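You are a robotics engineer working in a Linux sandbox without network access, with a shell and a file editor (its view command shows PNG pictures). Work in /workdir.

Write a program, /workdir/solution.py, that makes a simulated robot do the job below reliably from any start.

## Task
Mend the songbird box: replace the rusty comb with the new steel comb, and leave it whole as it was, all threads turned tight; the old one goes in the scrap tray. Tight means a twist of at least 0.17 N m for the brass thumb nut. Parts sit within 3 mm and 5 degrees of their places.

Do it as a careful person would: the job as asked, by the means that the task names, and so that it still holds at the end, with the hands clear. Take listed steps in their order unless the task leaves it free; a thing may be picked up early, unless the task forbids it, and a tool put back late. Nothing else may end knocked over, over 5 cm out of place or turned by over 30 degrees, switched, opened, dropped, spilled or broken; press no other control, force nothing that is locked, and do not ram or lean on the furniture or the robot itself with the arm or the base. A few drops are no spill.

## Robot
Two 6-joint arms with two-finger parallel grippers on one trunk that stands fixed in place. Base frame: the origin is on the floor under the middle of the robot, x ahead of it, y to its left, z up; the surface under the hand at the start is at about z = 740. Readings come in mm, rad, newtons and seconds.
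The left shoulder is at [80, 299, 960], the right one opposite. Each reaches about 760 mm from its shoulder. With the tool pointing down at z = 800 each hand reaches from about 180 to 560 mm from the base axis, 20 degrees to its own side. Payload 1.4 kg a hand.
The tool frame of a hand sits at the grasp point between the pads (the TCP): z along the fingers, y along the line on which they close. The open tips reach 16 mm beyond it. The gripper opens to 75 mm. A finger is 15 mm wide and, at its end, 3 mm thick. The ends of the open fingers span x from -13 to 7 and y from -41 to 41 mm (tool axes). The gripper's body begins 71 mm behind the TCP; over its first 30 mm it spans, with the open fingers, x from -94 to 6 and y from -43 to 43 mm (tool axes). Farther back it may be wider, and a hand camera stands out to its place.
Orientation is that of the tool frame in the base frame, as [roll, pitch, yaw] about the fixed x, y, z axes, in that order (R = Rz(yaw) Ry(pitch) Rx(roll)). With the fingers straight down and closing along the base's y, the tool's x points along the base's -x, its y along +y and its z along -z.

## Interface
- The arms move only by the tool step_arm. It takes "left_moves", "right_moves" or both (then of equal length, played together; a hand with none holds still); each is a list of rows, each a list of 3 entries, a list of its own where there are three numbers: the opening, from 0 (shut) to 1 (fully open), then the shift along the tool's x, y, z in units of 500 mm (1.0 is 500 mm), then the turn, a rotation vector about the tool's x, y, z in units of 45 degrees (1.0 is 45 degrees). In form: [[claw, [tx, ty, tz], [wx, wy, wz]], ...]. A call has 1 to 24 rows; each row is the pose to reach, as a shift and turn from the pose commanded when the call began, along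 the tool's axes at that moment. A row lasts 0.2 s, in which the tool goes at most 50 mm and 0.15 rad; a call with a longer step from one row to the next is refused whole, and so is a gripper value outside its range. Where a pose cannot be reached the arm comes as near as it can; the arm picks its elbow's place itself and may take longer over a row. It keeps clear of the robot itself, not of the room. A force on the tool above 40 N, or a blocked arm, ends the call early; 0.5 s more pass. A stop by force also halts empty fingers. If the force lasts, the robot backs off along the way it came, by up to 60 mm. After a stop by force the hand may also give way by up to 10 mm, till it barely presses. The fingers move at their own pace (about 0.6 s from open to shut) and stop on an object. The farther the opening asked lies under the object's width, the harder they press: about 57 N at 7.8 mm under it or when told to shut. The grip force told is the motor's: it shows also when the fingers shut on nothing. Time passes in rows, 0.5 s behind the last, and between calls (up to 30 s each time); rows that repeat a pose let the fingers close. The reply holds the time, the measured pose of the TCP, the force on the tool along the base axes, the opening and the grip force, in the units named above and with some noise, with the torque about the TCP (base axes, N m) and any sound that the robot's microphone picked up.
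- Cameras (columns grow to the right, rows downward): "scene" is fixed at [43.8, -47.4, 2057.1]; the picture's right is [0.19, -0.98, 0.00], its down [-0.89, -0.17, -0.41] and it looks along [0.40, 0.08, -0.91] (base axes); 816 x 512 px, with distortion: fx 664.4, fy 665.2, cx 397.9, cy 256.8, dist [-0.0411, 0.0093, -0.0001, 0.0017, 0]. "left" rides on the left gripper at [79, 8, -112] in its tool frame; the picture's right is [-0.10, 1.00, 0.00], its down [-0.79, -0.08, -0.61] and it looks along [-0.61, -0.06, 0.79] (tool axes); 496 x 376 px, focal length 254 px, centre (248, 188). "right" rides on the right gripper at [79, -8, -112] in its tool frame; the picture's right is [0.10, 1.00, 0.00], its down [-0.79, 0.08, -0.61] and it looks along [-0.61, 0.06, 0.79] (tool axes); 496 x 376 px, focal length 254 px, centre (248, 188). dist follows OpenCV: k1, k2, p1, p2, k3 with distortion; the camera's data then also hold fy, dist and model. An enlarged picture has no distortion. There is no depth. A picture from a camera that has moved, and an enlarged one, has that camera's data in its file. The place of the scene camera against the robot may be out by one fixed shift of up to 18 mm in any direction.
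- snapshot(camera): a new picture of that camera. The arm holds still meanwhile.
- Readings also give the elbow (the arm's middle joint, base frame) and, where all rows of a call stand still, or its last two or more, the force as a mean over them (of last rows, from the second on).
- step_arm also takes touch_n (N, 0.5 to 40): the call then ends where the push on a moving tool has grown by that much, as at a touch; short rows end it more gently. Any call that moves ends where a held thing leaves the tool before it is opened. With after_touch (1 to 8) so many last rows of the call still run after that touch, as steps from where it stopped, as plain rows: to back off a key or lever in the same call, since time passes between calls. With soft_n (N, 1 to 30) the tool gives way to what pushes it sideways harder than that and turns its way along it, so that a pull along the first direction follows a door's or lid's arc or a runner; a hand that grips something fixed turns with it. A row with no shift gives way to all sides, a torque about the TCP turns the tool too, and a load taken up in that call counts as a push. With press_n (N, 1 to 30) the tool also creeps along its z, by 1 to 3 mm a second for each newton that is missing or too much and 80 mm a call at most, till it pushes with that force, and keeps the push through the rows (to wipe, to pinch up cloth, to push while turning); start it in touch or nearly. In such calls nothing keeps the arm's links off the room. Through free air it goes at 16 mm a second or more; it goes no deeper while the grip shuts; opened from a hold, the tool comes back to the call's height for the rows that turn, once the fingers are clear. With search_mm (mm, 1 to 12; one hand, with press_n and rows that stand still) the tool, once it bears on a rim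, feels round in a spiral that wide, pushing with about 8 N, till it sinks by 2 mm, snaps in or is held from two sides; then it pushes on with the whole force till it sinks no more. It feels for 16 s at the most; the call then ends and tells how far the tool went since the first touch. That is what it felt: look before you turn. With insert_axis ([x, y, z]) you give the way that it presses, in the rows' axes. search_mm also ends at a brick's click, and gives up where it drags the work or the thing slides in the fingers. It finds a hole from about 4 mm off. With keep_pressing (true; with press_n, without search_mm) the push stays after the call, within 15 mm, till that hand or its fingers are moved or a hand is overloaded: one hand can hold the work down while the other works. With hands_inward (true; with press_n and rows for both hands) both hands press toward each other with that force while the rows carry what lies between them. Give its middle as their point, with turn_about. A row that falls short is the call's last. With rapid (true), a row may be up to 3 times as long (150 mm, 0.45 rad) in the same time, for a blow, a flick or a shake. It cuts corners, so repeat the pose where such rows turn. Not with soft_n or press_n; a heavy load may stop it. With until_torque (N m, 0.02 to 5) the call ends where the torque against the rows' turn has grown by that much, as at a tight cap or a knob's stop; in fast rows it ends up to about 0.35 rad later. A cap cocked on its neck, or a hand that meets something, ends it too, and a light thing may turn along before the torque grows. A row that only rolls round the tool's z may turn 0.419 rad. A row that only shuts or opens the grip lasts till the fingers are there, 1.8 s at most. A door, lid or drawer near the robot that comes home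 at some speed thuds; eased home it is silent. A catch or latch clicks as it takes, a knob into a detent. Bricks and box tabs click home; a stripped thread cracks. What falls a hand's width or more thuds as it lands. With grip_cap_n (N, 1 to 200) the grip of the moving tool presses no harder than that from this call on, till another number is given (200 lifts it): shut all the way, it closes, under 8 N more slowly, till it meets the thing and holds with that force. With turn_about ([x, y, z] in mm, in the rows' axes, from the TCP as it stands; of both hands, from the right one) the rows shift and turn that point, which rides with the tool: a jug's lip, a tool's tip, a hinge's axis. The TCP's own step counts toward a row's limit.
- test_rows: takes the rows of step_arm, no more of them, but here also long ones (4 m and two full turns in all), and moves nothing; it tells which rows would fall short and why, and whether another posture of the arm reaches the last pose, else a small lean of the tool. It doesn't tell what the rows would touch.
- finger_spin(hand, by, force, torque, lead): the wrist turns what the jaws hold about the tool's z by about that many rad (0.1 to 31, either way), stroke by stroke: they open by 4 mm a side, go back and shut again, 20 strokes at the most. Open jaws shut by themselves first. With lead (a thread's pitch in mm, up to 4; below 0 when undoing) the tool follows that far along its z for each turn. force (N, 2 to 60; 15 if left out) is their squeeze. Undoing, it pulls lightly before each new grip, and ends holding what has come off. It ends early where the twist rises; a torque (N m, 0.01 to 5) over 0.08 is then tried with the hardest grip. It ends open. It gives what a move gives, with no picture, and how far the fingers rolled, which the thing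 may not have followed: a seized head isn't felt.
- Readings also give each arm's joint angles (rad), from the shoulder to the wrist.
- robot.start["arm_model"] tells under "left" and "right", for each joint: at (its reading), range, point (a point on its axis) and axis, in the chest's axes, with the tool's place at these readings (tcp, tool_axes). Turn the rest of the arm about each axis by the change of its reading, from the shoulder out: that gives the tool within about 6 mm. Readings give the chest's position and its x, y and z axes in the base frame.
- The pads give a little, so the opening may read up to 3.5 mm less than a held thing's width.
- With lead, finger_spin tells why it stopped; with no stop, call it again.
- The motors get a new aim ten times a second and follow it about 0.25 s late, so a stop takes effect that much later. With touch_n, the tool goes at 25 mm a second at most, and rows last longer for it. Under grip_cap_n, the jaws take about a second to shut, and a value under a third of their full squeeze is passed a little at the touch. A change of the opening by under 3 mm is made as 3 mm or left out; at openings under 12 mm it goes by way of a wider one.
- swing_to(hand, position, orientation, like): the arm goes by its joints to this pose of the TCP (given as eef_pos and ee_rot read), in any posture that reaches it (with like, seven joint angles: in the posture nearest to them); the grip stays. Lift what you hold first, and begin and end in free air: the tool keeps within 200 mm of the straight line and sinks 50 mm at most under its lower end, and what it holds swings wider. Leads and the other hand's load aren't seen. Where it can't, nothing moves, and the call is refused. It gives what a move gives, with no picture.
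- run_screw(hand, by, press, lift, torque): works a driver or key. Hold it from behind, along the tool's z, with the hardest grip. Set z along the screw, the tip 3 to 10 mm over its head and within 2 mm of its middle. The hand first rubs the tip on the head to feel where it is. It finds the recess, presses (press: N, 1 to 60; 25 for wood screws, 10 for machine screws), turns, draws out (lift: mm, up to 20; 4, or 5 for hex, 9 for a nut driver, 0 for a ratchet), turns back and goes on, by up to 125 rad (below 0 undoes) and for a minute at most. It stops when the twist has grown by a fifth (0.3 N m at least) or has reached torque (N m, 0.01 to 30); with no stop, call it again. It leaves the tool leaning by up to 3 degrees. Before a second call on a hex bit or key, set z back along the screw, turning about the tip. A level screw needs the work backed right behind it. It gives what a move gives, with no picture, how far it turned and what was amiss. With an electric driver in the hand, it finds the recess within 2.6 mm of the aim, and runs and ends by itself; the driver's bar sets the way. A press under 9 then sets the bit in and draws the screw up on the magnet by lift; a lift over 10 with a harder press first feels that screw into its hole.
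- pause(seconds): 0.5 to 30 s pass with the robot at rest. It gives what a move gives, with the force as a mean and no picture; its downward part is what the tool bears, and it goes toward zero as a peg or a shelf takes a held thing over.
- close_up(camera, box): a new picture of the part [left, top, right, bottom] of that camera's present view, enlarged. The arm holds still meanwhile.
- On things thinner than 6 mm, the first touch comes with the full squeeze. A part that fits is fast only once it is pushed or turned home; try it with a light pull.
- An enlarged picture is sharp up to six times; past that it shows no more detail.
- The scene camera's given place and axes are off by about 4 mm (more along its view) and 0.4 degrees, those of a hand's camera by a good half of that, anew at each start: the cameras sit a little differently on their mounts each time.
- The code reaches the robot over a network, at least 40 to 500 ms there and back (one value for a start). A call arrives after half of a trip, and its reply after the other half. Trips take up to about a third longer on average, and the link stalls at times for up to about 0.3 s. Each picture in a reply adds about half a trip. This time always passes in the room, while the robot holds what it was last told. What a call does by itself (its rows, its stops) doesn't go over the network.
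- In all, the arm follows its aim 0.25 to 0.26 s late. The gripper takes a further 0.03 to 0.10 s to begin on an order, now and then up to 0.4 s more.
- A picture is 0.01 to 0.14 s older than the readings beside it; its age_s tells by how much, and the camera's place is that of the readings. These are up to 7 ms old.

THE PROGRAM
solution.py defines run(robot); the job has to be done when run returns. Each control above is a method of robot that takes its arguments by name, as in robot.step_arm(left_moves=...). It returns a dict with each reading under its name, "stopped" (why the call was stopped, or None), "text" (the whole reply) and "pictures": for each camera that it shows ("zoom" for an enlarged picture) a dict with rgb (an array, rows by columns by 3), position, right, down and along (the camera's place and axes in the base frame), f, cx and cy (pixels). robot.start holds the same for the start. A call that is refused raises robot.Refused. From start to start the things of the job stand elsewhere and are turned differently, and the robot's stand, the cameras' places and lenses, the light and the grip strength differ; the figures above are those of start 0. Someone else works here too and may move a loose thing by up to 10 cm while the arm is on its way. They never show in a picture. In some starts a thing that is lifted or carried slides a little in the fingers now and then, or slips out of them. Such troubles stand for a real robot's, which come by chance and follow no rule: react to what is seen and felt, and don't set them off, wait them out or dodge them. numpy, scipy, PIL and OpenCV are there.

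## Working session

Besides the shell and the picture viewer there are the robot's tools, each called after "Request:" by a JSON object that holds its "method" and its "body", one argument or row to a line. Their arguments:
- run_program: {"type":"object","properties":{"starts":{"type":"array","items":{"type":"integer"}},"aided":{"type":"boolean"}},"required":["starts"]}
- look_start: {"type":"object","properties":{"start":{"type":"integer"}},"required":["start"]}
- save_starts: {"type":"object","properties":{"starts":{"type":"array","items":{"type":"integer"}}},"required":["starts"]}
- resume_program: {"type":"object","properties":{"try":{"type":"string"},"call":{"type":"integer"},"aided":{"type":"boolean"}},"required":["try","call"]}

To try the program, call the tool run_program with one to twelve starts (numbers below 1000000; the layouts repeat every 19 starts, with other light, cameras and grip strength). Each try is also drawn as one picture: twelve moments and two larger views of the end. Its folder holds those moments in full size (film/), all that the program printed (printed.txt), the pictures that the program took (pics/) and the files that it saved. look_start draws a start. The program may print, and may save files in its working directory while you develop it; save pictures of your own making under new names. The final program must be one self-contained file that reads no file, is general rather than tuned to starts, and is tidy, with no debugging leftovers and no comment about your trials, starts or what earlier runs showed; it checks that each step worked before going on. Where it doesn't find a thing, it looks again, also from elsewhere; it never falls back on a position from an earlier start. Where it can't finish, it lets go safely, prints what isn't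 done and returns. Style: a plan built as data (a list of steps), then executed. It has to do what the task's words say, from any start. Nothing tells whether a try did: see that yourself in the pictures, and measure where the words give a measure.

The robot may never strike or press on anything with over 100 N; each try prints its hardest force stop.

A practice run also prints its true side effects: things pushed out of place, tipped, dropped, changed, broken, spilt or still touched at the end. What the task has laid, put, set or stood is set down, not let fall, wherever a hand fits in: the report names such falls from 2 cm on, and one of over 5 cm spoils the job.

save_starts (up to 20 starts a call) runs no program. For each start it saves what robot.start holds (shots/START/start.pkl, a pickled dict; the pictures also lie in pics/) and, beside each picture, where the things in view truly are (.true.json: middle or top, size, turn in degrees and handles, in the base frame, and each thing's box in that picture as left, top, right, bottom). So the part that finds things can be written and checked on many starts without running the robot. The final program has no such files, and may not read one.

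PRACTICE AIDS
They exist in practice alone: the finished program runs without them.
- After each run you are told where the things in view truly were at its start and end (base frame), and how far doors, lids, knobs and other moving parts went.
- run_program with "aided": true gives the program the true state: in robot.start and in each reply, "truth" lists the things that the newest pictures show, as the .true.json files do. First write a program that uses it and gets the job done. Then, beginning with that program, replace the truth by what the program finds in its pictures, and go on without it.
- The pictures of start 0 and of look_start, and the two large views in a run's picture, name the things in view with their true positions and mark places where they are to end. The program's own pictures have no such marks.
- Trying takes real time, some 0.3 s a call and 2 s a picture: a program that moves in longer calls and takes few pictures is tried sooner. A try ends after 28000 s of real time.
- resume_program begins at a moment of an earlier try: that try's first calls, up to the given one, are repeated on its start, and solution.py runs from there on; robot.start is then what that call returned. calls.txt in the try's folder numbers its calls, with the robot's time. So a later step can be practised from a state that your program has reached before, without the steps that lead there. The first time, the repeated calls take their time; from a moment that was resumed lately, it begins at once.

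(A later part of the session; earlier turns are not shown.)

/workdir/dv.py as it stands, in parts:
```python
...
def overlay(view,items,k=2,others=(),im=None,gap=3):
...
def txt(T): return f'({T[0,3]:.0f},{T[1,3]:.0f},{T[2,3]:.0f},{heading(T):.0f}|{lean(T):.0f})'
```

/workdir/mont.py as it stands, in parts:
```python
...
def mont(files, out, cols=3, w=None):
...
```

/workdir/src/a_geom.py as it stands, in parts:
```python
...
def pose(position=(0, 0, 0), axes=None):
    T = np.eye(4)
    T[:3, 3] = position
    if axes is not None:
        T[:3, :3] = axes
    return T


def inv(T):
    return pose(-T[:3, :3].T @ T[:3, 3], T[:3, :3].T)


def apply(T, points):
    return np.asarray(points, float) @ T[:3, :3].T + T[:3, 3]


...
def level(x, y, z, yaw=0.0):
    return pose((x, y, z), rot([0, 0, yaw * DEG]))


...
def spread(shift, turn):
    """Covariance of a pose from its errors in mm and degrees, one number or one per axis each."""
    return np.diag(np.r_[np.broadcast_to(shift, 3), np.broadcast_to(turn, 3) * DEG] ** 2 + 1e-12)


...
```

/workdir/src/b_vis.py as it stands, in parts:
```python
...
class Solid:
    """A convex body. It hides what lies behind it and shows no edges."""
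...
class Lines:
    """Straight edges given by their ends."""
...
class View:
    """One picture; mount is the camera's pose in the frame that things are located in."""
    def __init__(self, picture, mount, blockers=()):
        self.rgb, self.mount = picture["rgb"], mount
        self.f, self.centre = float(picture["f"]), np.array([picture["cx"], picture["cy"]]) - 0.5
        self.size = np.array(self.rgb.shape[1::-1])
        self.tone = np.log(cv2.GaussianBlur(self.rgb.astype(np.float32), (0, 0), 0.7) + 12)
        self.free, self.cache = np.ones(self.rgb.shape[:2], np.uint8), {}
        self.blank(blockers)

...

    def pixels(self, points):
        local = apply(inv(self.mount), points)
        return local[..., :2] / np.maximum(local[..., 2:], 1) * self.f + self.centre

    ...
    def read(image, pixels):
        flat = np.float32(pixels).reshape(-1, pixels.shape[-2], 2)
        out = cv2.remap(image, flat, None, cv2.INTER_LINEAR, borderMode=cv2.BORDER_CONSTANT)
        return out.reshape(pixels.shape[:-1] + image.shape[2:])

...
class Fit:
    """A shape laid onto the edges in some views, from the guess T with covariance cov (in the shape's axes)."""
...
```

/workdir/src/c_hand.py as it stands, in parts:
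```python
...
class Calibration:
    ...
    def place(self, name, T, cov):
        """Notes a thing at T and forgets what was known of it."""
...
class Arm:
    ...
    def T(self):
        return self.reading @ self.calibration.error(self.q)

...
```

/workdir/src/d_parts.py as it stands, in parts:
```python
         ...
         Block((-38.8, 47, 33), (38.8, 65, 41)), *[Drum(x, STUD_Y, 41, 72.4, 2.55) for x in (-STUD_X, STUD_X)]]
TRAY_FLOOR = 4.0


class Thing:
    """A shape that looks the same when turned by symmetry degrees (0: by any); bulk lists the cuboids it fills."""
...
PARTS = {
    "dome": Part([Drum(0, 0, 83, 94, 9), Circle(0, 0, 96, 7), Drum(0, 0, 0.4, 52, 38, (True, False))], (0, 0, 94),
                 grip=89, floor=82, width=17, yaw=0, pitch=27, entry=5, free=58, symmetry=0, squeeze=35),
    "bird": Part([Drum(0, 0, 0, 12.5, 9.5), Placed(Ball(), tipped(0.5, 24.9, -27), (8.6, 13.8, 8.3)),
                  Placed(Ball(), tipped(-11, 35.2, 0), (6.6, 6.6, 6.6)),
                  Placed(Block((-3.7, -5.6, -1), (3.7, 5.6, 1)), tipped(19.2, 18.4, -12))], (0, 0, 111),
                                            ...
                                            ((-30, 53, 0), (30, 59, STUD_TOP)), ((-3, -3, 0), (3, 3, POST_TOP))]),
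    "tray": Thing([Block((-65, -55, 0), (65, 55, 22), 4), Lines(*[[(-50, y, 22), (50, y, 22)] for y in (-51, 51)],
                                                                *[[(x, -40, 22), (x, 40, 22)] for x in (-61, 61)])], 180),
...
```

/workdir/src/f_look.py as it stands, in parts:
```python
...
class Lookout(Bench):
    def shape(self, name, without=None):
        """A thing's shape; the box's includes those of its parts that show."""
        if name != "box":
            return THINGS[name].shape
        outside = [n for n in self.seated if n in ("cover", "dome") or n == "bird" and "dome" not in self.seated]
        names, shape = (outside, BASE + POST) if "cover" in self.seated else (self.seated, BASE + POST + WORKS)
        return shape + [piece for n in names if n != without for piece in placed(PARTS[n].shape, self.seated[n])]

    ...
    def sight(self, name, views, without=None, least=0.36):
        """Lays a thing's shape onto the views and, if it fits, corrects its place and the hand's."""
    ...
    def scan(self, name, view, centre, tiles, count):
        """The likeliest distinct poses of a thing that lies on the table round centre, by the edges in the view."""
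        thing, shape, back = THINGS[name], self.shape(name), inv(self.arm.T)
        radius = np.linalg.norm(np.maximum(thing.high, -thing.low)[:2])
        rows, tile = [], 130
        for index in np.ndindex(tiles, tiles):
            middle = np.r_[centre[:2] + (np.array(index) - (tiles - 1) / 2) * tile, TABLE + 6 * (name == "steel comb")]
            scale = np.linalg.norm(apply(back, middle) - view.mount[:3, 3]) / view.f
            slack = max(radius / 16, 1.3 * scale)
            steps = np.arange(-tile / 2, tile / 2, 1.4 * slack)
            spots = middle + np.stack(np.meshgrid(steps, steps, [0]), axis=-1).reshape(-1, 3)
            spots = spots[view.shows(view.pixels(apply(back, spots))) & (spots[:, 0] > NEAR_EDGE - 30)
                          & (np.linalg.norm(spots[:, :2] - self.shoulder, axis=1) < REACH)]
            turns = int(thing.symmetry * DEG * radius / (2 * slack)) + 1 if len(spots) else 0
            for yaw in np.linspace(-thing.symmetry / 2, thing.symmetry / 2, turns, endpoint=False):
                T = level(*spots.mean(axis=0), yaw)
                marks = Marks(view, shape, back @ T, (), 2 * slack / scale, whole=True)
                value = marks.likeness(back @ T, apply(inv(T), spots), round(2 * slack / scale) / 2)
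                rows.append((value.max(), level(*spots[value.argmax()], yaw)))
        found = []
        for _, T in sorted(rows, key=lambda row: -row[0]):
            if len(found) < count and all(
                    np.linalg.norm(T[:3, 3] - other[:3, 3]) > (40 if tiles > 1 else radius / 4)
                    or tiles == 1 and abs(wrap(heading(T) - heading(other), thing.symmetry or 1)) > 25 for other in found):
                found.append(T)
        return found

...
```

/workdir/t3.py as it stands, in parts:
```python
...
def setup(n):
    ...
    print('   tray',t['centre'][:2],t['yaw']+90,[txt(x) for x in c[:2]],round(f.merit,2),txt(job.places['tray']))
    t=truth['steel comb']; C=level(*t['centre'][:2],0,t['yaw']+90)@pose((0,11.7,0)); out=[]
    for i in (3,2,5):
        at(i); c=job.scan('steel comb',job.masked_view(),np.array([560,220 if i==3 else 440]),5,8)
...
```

View /workdir/v/a.png

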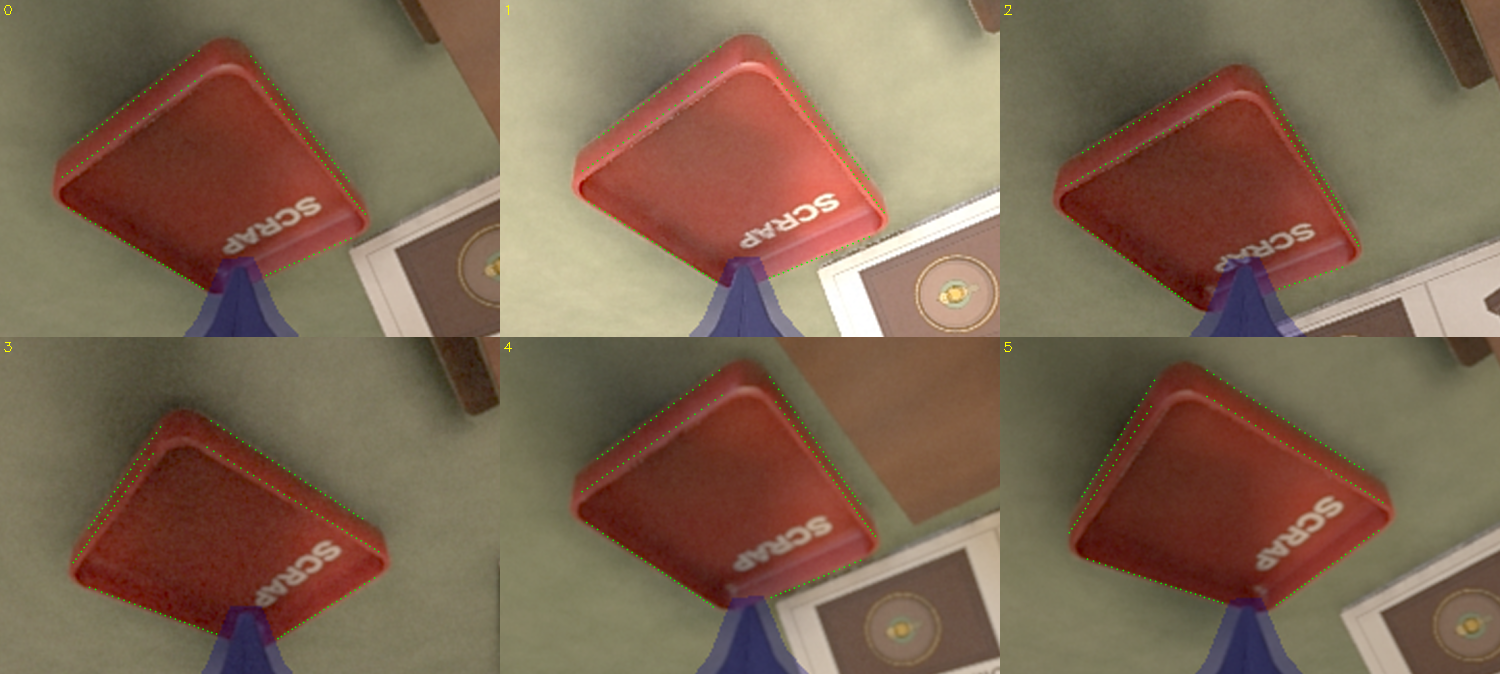

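```bash
cd /workdir && python - <<'E'
s=open('src/d_parts.py').read()
i=s.index('    "tray": Thing('); j=s.index('    **PARTS')
s=s[:i]+'    "tray": Thing([*TRAY_RIMS, Solid(np.vstack([rim.corners for rim in TRAY_RIMS]))], 180),\n'+s[j:]
s=s.replace('TRAY_FLOOR = 4.0\n','''TRAY_RIMS = [Lines(*[[(13 - a, y, z), (a - 13, y, z)] for y in (-b, b)], *[[(x, 13 - b, z), (x, b - 13, z)] for x in (-a, a)])
             for a, b, z in ((64.7, 54.6, 21.5), (60.8, 51, 0))]
TRAY_FLOOR = 4.0
''')
open('src/d_parts.py','w').write(s)
s=open('src/b_vis.py').read()
s=s.replace('''    def pixels(self, points):''','''    def reduced(self, factor):
        """The same view with pixels that are larger by a whole factor."""
        rows, columns = np.array(self.free.shape) // factor
        shrink = lambda image: cv2.resize(np.float32(image[:rows * factor, :columns * factor]), (columns, rows),
                                          interpolation=cv2.INTER_AREA)
        cx, cy = (self.centre + 0.5) / factor
        view = View(dict(rgb=shrink(self.rgb), f=self.f / factor, cx=cx, cy=cy), self.mount)
        view.free &= shrink(self.free) > 0.9
        return view

    def pixels(self, points):''',1)
s=s.replace("        self.size = np.array(self.rgb.shape[1::-1])\n","")
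open('src/b_vis.py','w').write(s)
s=open('src/f_look.py').read()
s=s.replace('''        rows, tile = [], 130
''','''        rows, tile = [], 130
        if tiles == 1:
            view = view.reduced(max(1, int(radius / 28 * view.f / np.linalg.norm(apply(back, centre) - view.mount[:3, 3]))))
''')
open('src/f_look.py','w').write(s)
s=open('t3.py').read()
s=s.replace("for i in (3,2,5):","for i in ():")
open('t3.py','w').write(s)
E
time python t3.py
```

```text
21 box 0.62 [530.0, 140.0] (544,140,740,-1|0) [0.72, 0.69, 0.71]
   tray [602.0, -69.0] -11.0 ['(606,-68,740,-7|0)', '(591,366,740,55|0)'] 0.44 (614,-70,740,-10|0)
   comb (609,393,0,40|0) 11 rank [] (627,393,746,40|11) 0.77 (631,363,739,132|12) 0.3 false 0.39
27 box 0.56 [530.0, 140.0] (527,140,740,-1|0) [0.7, 0.69, 0.62]
   tray [605.0, -65.0] -6.0 ['(591,-61,740,0|0)', '(744,322,740,14|0)'] 0.43 (600,-66,740,-6|0)
   comb (643,348,0,-40|0) 7 rank [] (642,354,750,-41|7) 0.67 (642,355,749,-42|6) 0.65 false 0.27
29 box 0.64 [530.0, 140.0] (532,138,740,-0|0) [0.75, 0.71, 0.7]
   tray [601.0, -75.0] -5.0 ['(599,-75,740,0|0)', '(606,359,740,-7|0)'] 0.53 (600,-78,740,-5|0)
   comb (596,335,0,173|0) 11 rank [] (568,352,743,79|23) 0.43 (576,366,733,83|28) 0.42 false 0.39
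30 box 0.64 [530.0, 190.0] (523,192,740,0|0) [0.71, 0.7, 0.7]
   tray [593.0, -24.0] -9.0 ['(584,-24,740,-7|0)', '(614,411,740,-7|0)'] 0.53 (588,-23,740,-8|0)
   comb (644,391,0,-169|0) 18 rank [] (582,401,725,83|23) 0.34 (637,398,752,11|14) 0.62 false 0.35
32 box 0.52 [530.0, 140.0] (522,133,740,-1|0) [0.66, 0.63, 0.59]
   tray [605.0, -73.0] 14.0 ['(591,-83,740,14|0)', '(606,359,740,-7|0)'] 0.49 (592,-82,740,12|0)
   comb (565,368,0,72|0) 8 rank [] (560,364,750,71|9) 0.65 (579,331,745,171|20) 0.43 false 0.49
33 box 0.61 [530.0, 190.0] (539,192,740,-1|0) [0.67, 0.65, 0.68]
   tray [607.0, 1.0] 0.0 ['(606,-1,740,0|0)', '(606,452,740,-76|0)'] 0.38 (604,-2,740,-91|0)
   comb (600,511,0,-24|0) 8 rank [] (610,518,746,-24|6) 0.57 (612,518,743,-26|7) 0.6 false 0.28
34 box 0.59 [530.0, 190.0] (537,188,740,-1|0) [0.64, 0.62, 0.64]
   tray [622.0, 15.0] -3.0 ['(621,25,740,76|0)', '(606,437,740,14|0)'] 0.44 (629,14,740,-2|0)
   comb (571,425,0,135|0) 11 rank [] (587,457,736,-167|24) 0.32 (599,400,760,-168|3) 0.41 false 0.3
35 box 0.58 [480.0, 190.0] (488,195,740,-0|0) [0.68, 0.67, 0.64]
   tray [546.0, -18.0] 10.0 ['(547,-16,740,7|0)', '(562,422,740,-7|0)'] 0.52 (551,-13,740,10|0)
   comb (522,414,0,54|0) 10 rank [] (531,420,750,54|11) 0.7 (600,409,752,84|13) 0.4 false 0.25
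36 box 0.6 [530.0, 190.0] (543,189,740,-1|0) [0.71, 0.72, 0.72]
   tray [608.0, -25.0] 0.0 ['(614,-24,740,0|0)', '(584,430,740,35|0)'] 0.52 (616,-26,740,0|0)
   comb (680,452,0,168|0) 6 rank [] (686,453,750,168|7) 0.61 (684,454,752,168|5) 0.68 false 0.3
37 box 0.53 [530.0, 190.0] (519,182,740,-1|0) [0.59, 0.58, 0.63]
   tray [615.0, -23.0] 3.0 ['(599,-31,740,0|0)', '(599,415,740,7|0)'] 0.45 (602,-33,740,0|0)
   comb (603,405,0,-113|0) 9 rank [] (597,395,743,-114|7) 0.65 (634,409,753,91|14) 0.38 false 0.27
22 box 0.51 [530.0, 140.0] (545,135,740,-1|0) [0.68, 0.61, 0.66]
   tray [604.0, -71.0] 19.0 ['(606,-75,740,21|0)', '(576,337,740,69|0)'] 0.45 (613,-77,740,18|0)
   comb (620,360,0,105|0) 0 rank [] (639,359,749,104|1) 0.7 (634,360,751,104|1) 0.62 false 0.31
28 box 0.59 [480.0, 240.0] (491,240,740,-0|0) [0.66, 0.62, 0.67]
   tray [567.0, 57.0] -12.0 ['(576,55,740,-14|0)', '(591,459,740,-21|0)'] 0.47 (581,57,740,-12|0)
   comb (630,494,0,149|0) 0 rank [] (642,498,749,149|1) 0.7 (632,505,756,149|2) 0.58 false 0.23
real	1m12.884s
user	1m10.064s
sys	0m1.512s
```

```bash
cd /workdir && cat > t5.py <<'E'
from t3 import *
ims=[]
for n,i in ((29,6),(30,6),(34,6),(21,8),(32,8),(37,8)):
    job,at,truth,S=setup(n); a=job.arm
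    v=at(3); job.calibration.place('box',level(*truth['songbird box']['centre'][:2],740),spread((1,1,.3),(.03,.03,.3))); job.lying.add('box')
    for k in (3,2,4,3): job.sight('box',[at(k)])
    t=truth['steel comb']; C=level(*t['centre'][:2],t['centre'][2]-6.5,t['yaw']+90)@pose((0,11.7,0))
    v=at(i); sh=PARTS['steel comb'].shape
    f=Fit([v],sh,inv(a.T)@C,spread((4,4,4),(9,9,3))); c=job.scan('steel comb',v,C[:3,3],1,4)
    print(n,txt(C),txt(a.T@f.T),round(f.merit,2),[txt(x) for x in c])
    ims.append(overlay(v,[(sh,f.T),(sh,inv(a.T)@c[0])],k=3,gap=4))
mont(ims,'v/a.png',3,660)
E
python t5.py
```

```text
29 (596,335,750,173|0) (594,338,748,173|10) 0.61 ['(597,337,746,173|0)', '(602,359,746,-4|0)', '(606,346,746,-25|0)', '(610,364,746,-32|0)']
30 (644,391,752,-169|0) (642,396,750,-169|18) 0.74 ['(646,392,746,-173|0)', '(637,414,746,11|0)', '(641,428,746,-4|0)', '(650,445,746,-11|0)']
34 (571,425,750,135|0) (576,428,750,135|11) 0.74 ['(577,426,746,131|0)', '(594,444,746,-46|0)', '(612,435,746,102|0)', '(586,431,746,-67|0)']
21 (609,393,748,40|0) (615,389,746,40|13) 0.7 ['(620,395,746,39|0)', '(638,381,746,-138|0)', '(664,363,746,95|0)', '(624,332,746,53|0)']
32 (565,368,750,72|0) (563,372,749,72|9) 0.64 ['(562,374,746,74|0)', '(584,365,746,-109|0)', '(629,356,746,-95|0)', '(606,356,746,-116|0)']
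37 (603,405,752,-113|0) (595,410,746,-114|7) 0.5 ['(591,407,746,-116|0)', '(649,420,746,-88|0)', '(622,420,746,81|0)', '(569,416,746,60|0)']
```

View /workdir/v/a.png

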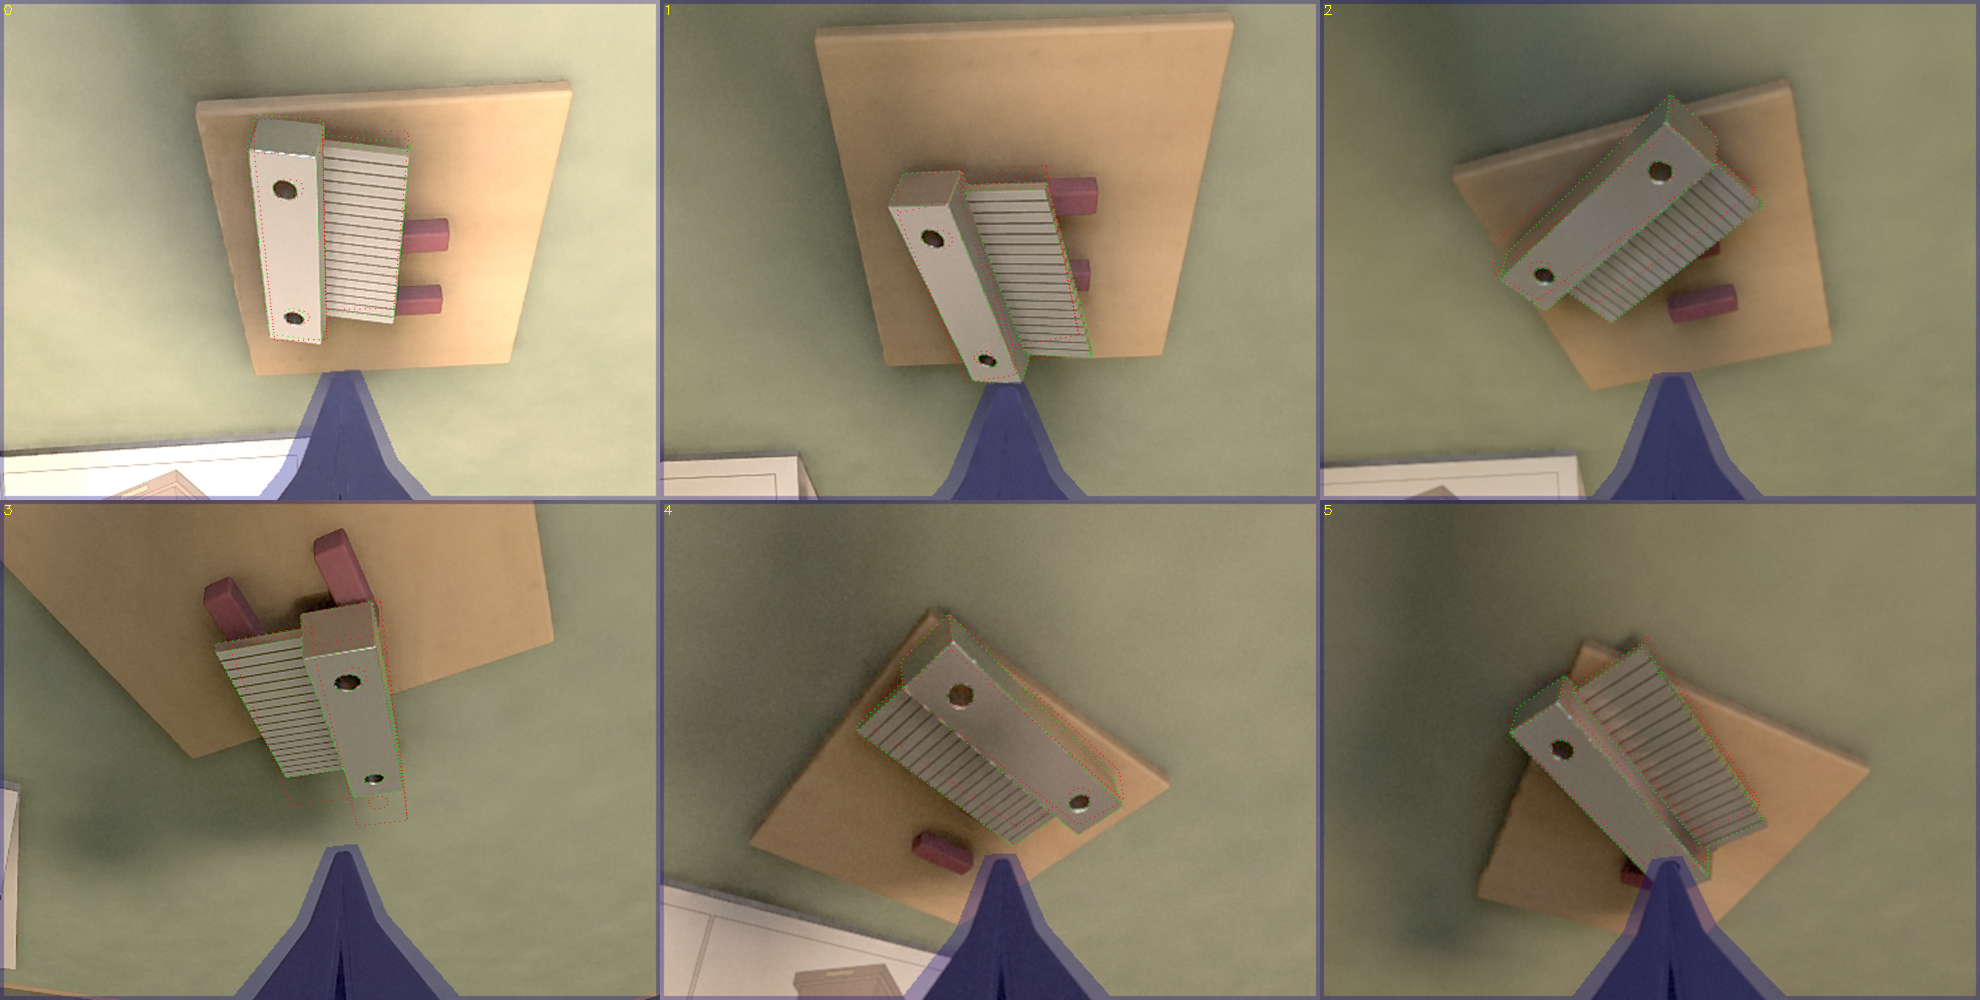

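```bash
cd /workdir && sed -i "s/C=level(\*t\['centre'\]\[:2\],0,/C=level(*t['centre'][:2],746,/" t3.py && sed -i "s/v=at(3); t=truth\['scrap tray'\].*/v=at(3); t=truth['scrap tray']; c=job.scan('tray',job.masked_view(),np.array([560,220]),5,2); v=at(9 if len(S)>9 else 4); f=take('tray',v,c[0],spread((30,30,.3),(.03,.03,8)))/" t3.py && time python t3.py | grep -v box
```

```text
   tray [602.0, -69.0] -11.0 ['(606,-68,740,-7|0)', '(591,366,740,55|0)'] 0.39 (602,-80,740,79|0)
   comb (609,393,746,40|0) 11 rank [] (627,393,746,40|11) 0.77 (624,394,747,39|12) 0.68 false 0.37
   tray [605.0, -65.0] -6.0 ['(591,-61,740,0|0)', '(744,322,740,14|0)'] 0.67 (601,-60,740,-6|0)
   comb (643,348,746,-40|0) 7 rank [] (639,354,747,-41|7) 0.67 (639,355,745,-42|6) 0.65 false 0.33
   tray [601.0, -75.0] -5.0 ['(599,-75,740,0|0)', '(606,359,740,-7|0)'] 0.7 (602,-75,740,-5|0)
   comb (596,335,746,173|0) 11 rank [] (596,336,748,173|10) 0.62 (598,337,747,172|11) 0.78 false 0.43
   tray [593.0, -24.0] -9.0 ['(584,-24,740,-7|0)', '(614,411,740,-7|0)'] 0.67 (583,-20,740,-8|0)
   comb (644,391,746,-169|0) 18 rank [] (633,397,746,-169|18) 0.74 (634,399,748,-169|18) 0.74 false 0.41
   tray [605.0, -73.0] 14.0 ['(591,-83,740,14|0)', '(606,359,740,-7|0)'] 0.66 (594,-79,740,14|0)
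   comb (565,368,746,72|0) 8 rank [] (559,364,749,72|9) 0.65 (558,366,748,72|8) 0.64 false 0.49
   tray [607.0, 1.0] 0.0 ['(606,-1,740,0|0)', '(606,452,740,-76|0)'] 0.41 (606,14,740,-91|0)
   comb (600,511,746,-24|0) 8 rank [] (610,518,747,-24|7) 0.61 (612,519,742,-24|6) 0.63 false 0.32
   tray [622.0, 15.0] -3.0 ['(621,25,740,76|0)', '(606,437,740,14|0)'] 0.6 (629,15,740,-3|0)
   comb (571,425,746,135|0) 11 rank [] (581,428,749,134|12) 0.74 (579,429,749,134|11) 0.64 false 0.32
   tray [546.0, -18.0] 10.0 ['(547,-16,740,7|0)', '(562,422,740,-7|0)'] 0.69 (552,-13,740,10|0)
   comb (522,414,746,54|0) 10 rank [] (531,420,748,54|10) 0.7 (530,421,749,54|9) 0.73 false 0.27
   tray [608.0, -25.0] 0.0 ['(614,-24,740,0|0)', '(584,430,740,35|0)'] 0.41 (610,-15,740,-90|0)
   comb (680,452,746,168|0) 6 rank [] (685,452,753,168|5) 0.76 (685,454,753,168|5) 0.68 false 0.3
   tray [615.0, -23.0] 3.0 ['(599,-31,740,0|0)', '(599,415,740,7|0)'] 0.54 (600,-32,740,2|0)
   comb (603,405,746,-113|0) 9 rank [] (589,398,750,-114|9) 0.63 (590,401,748,-113|9) 0.51 false 0.27
   tray [604.0, -71.0] 19.0 ['(606,-75,740,21|0)', '(576,337,740,69|0)'] 0.72 (615,-73,740,18|0)
   comb (620,360,746,105|0) 0 rank [] (637,359,745,104|0) 0.7 (633,360,746,104|1) 0.62 false 0.25
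   tray [567.0, 57.0] -12.0 ['(576,55,740,-14|0)', '(591,459,740,-21|0)'] 0.68 (579,59,740,-13|0)
   comb (630,494,746,149|0) 0 rank [] (640,497,744,149|1) 0.7 (630,505,750,149|1) 0.59 false 0.3
real	1m9.709s
user	1m8.482s
sys	0m1.281s
```

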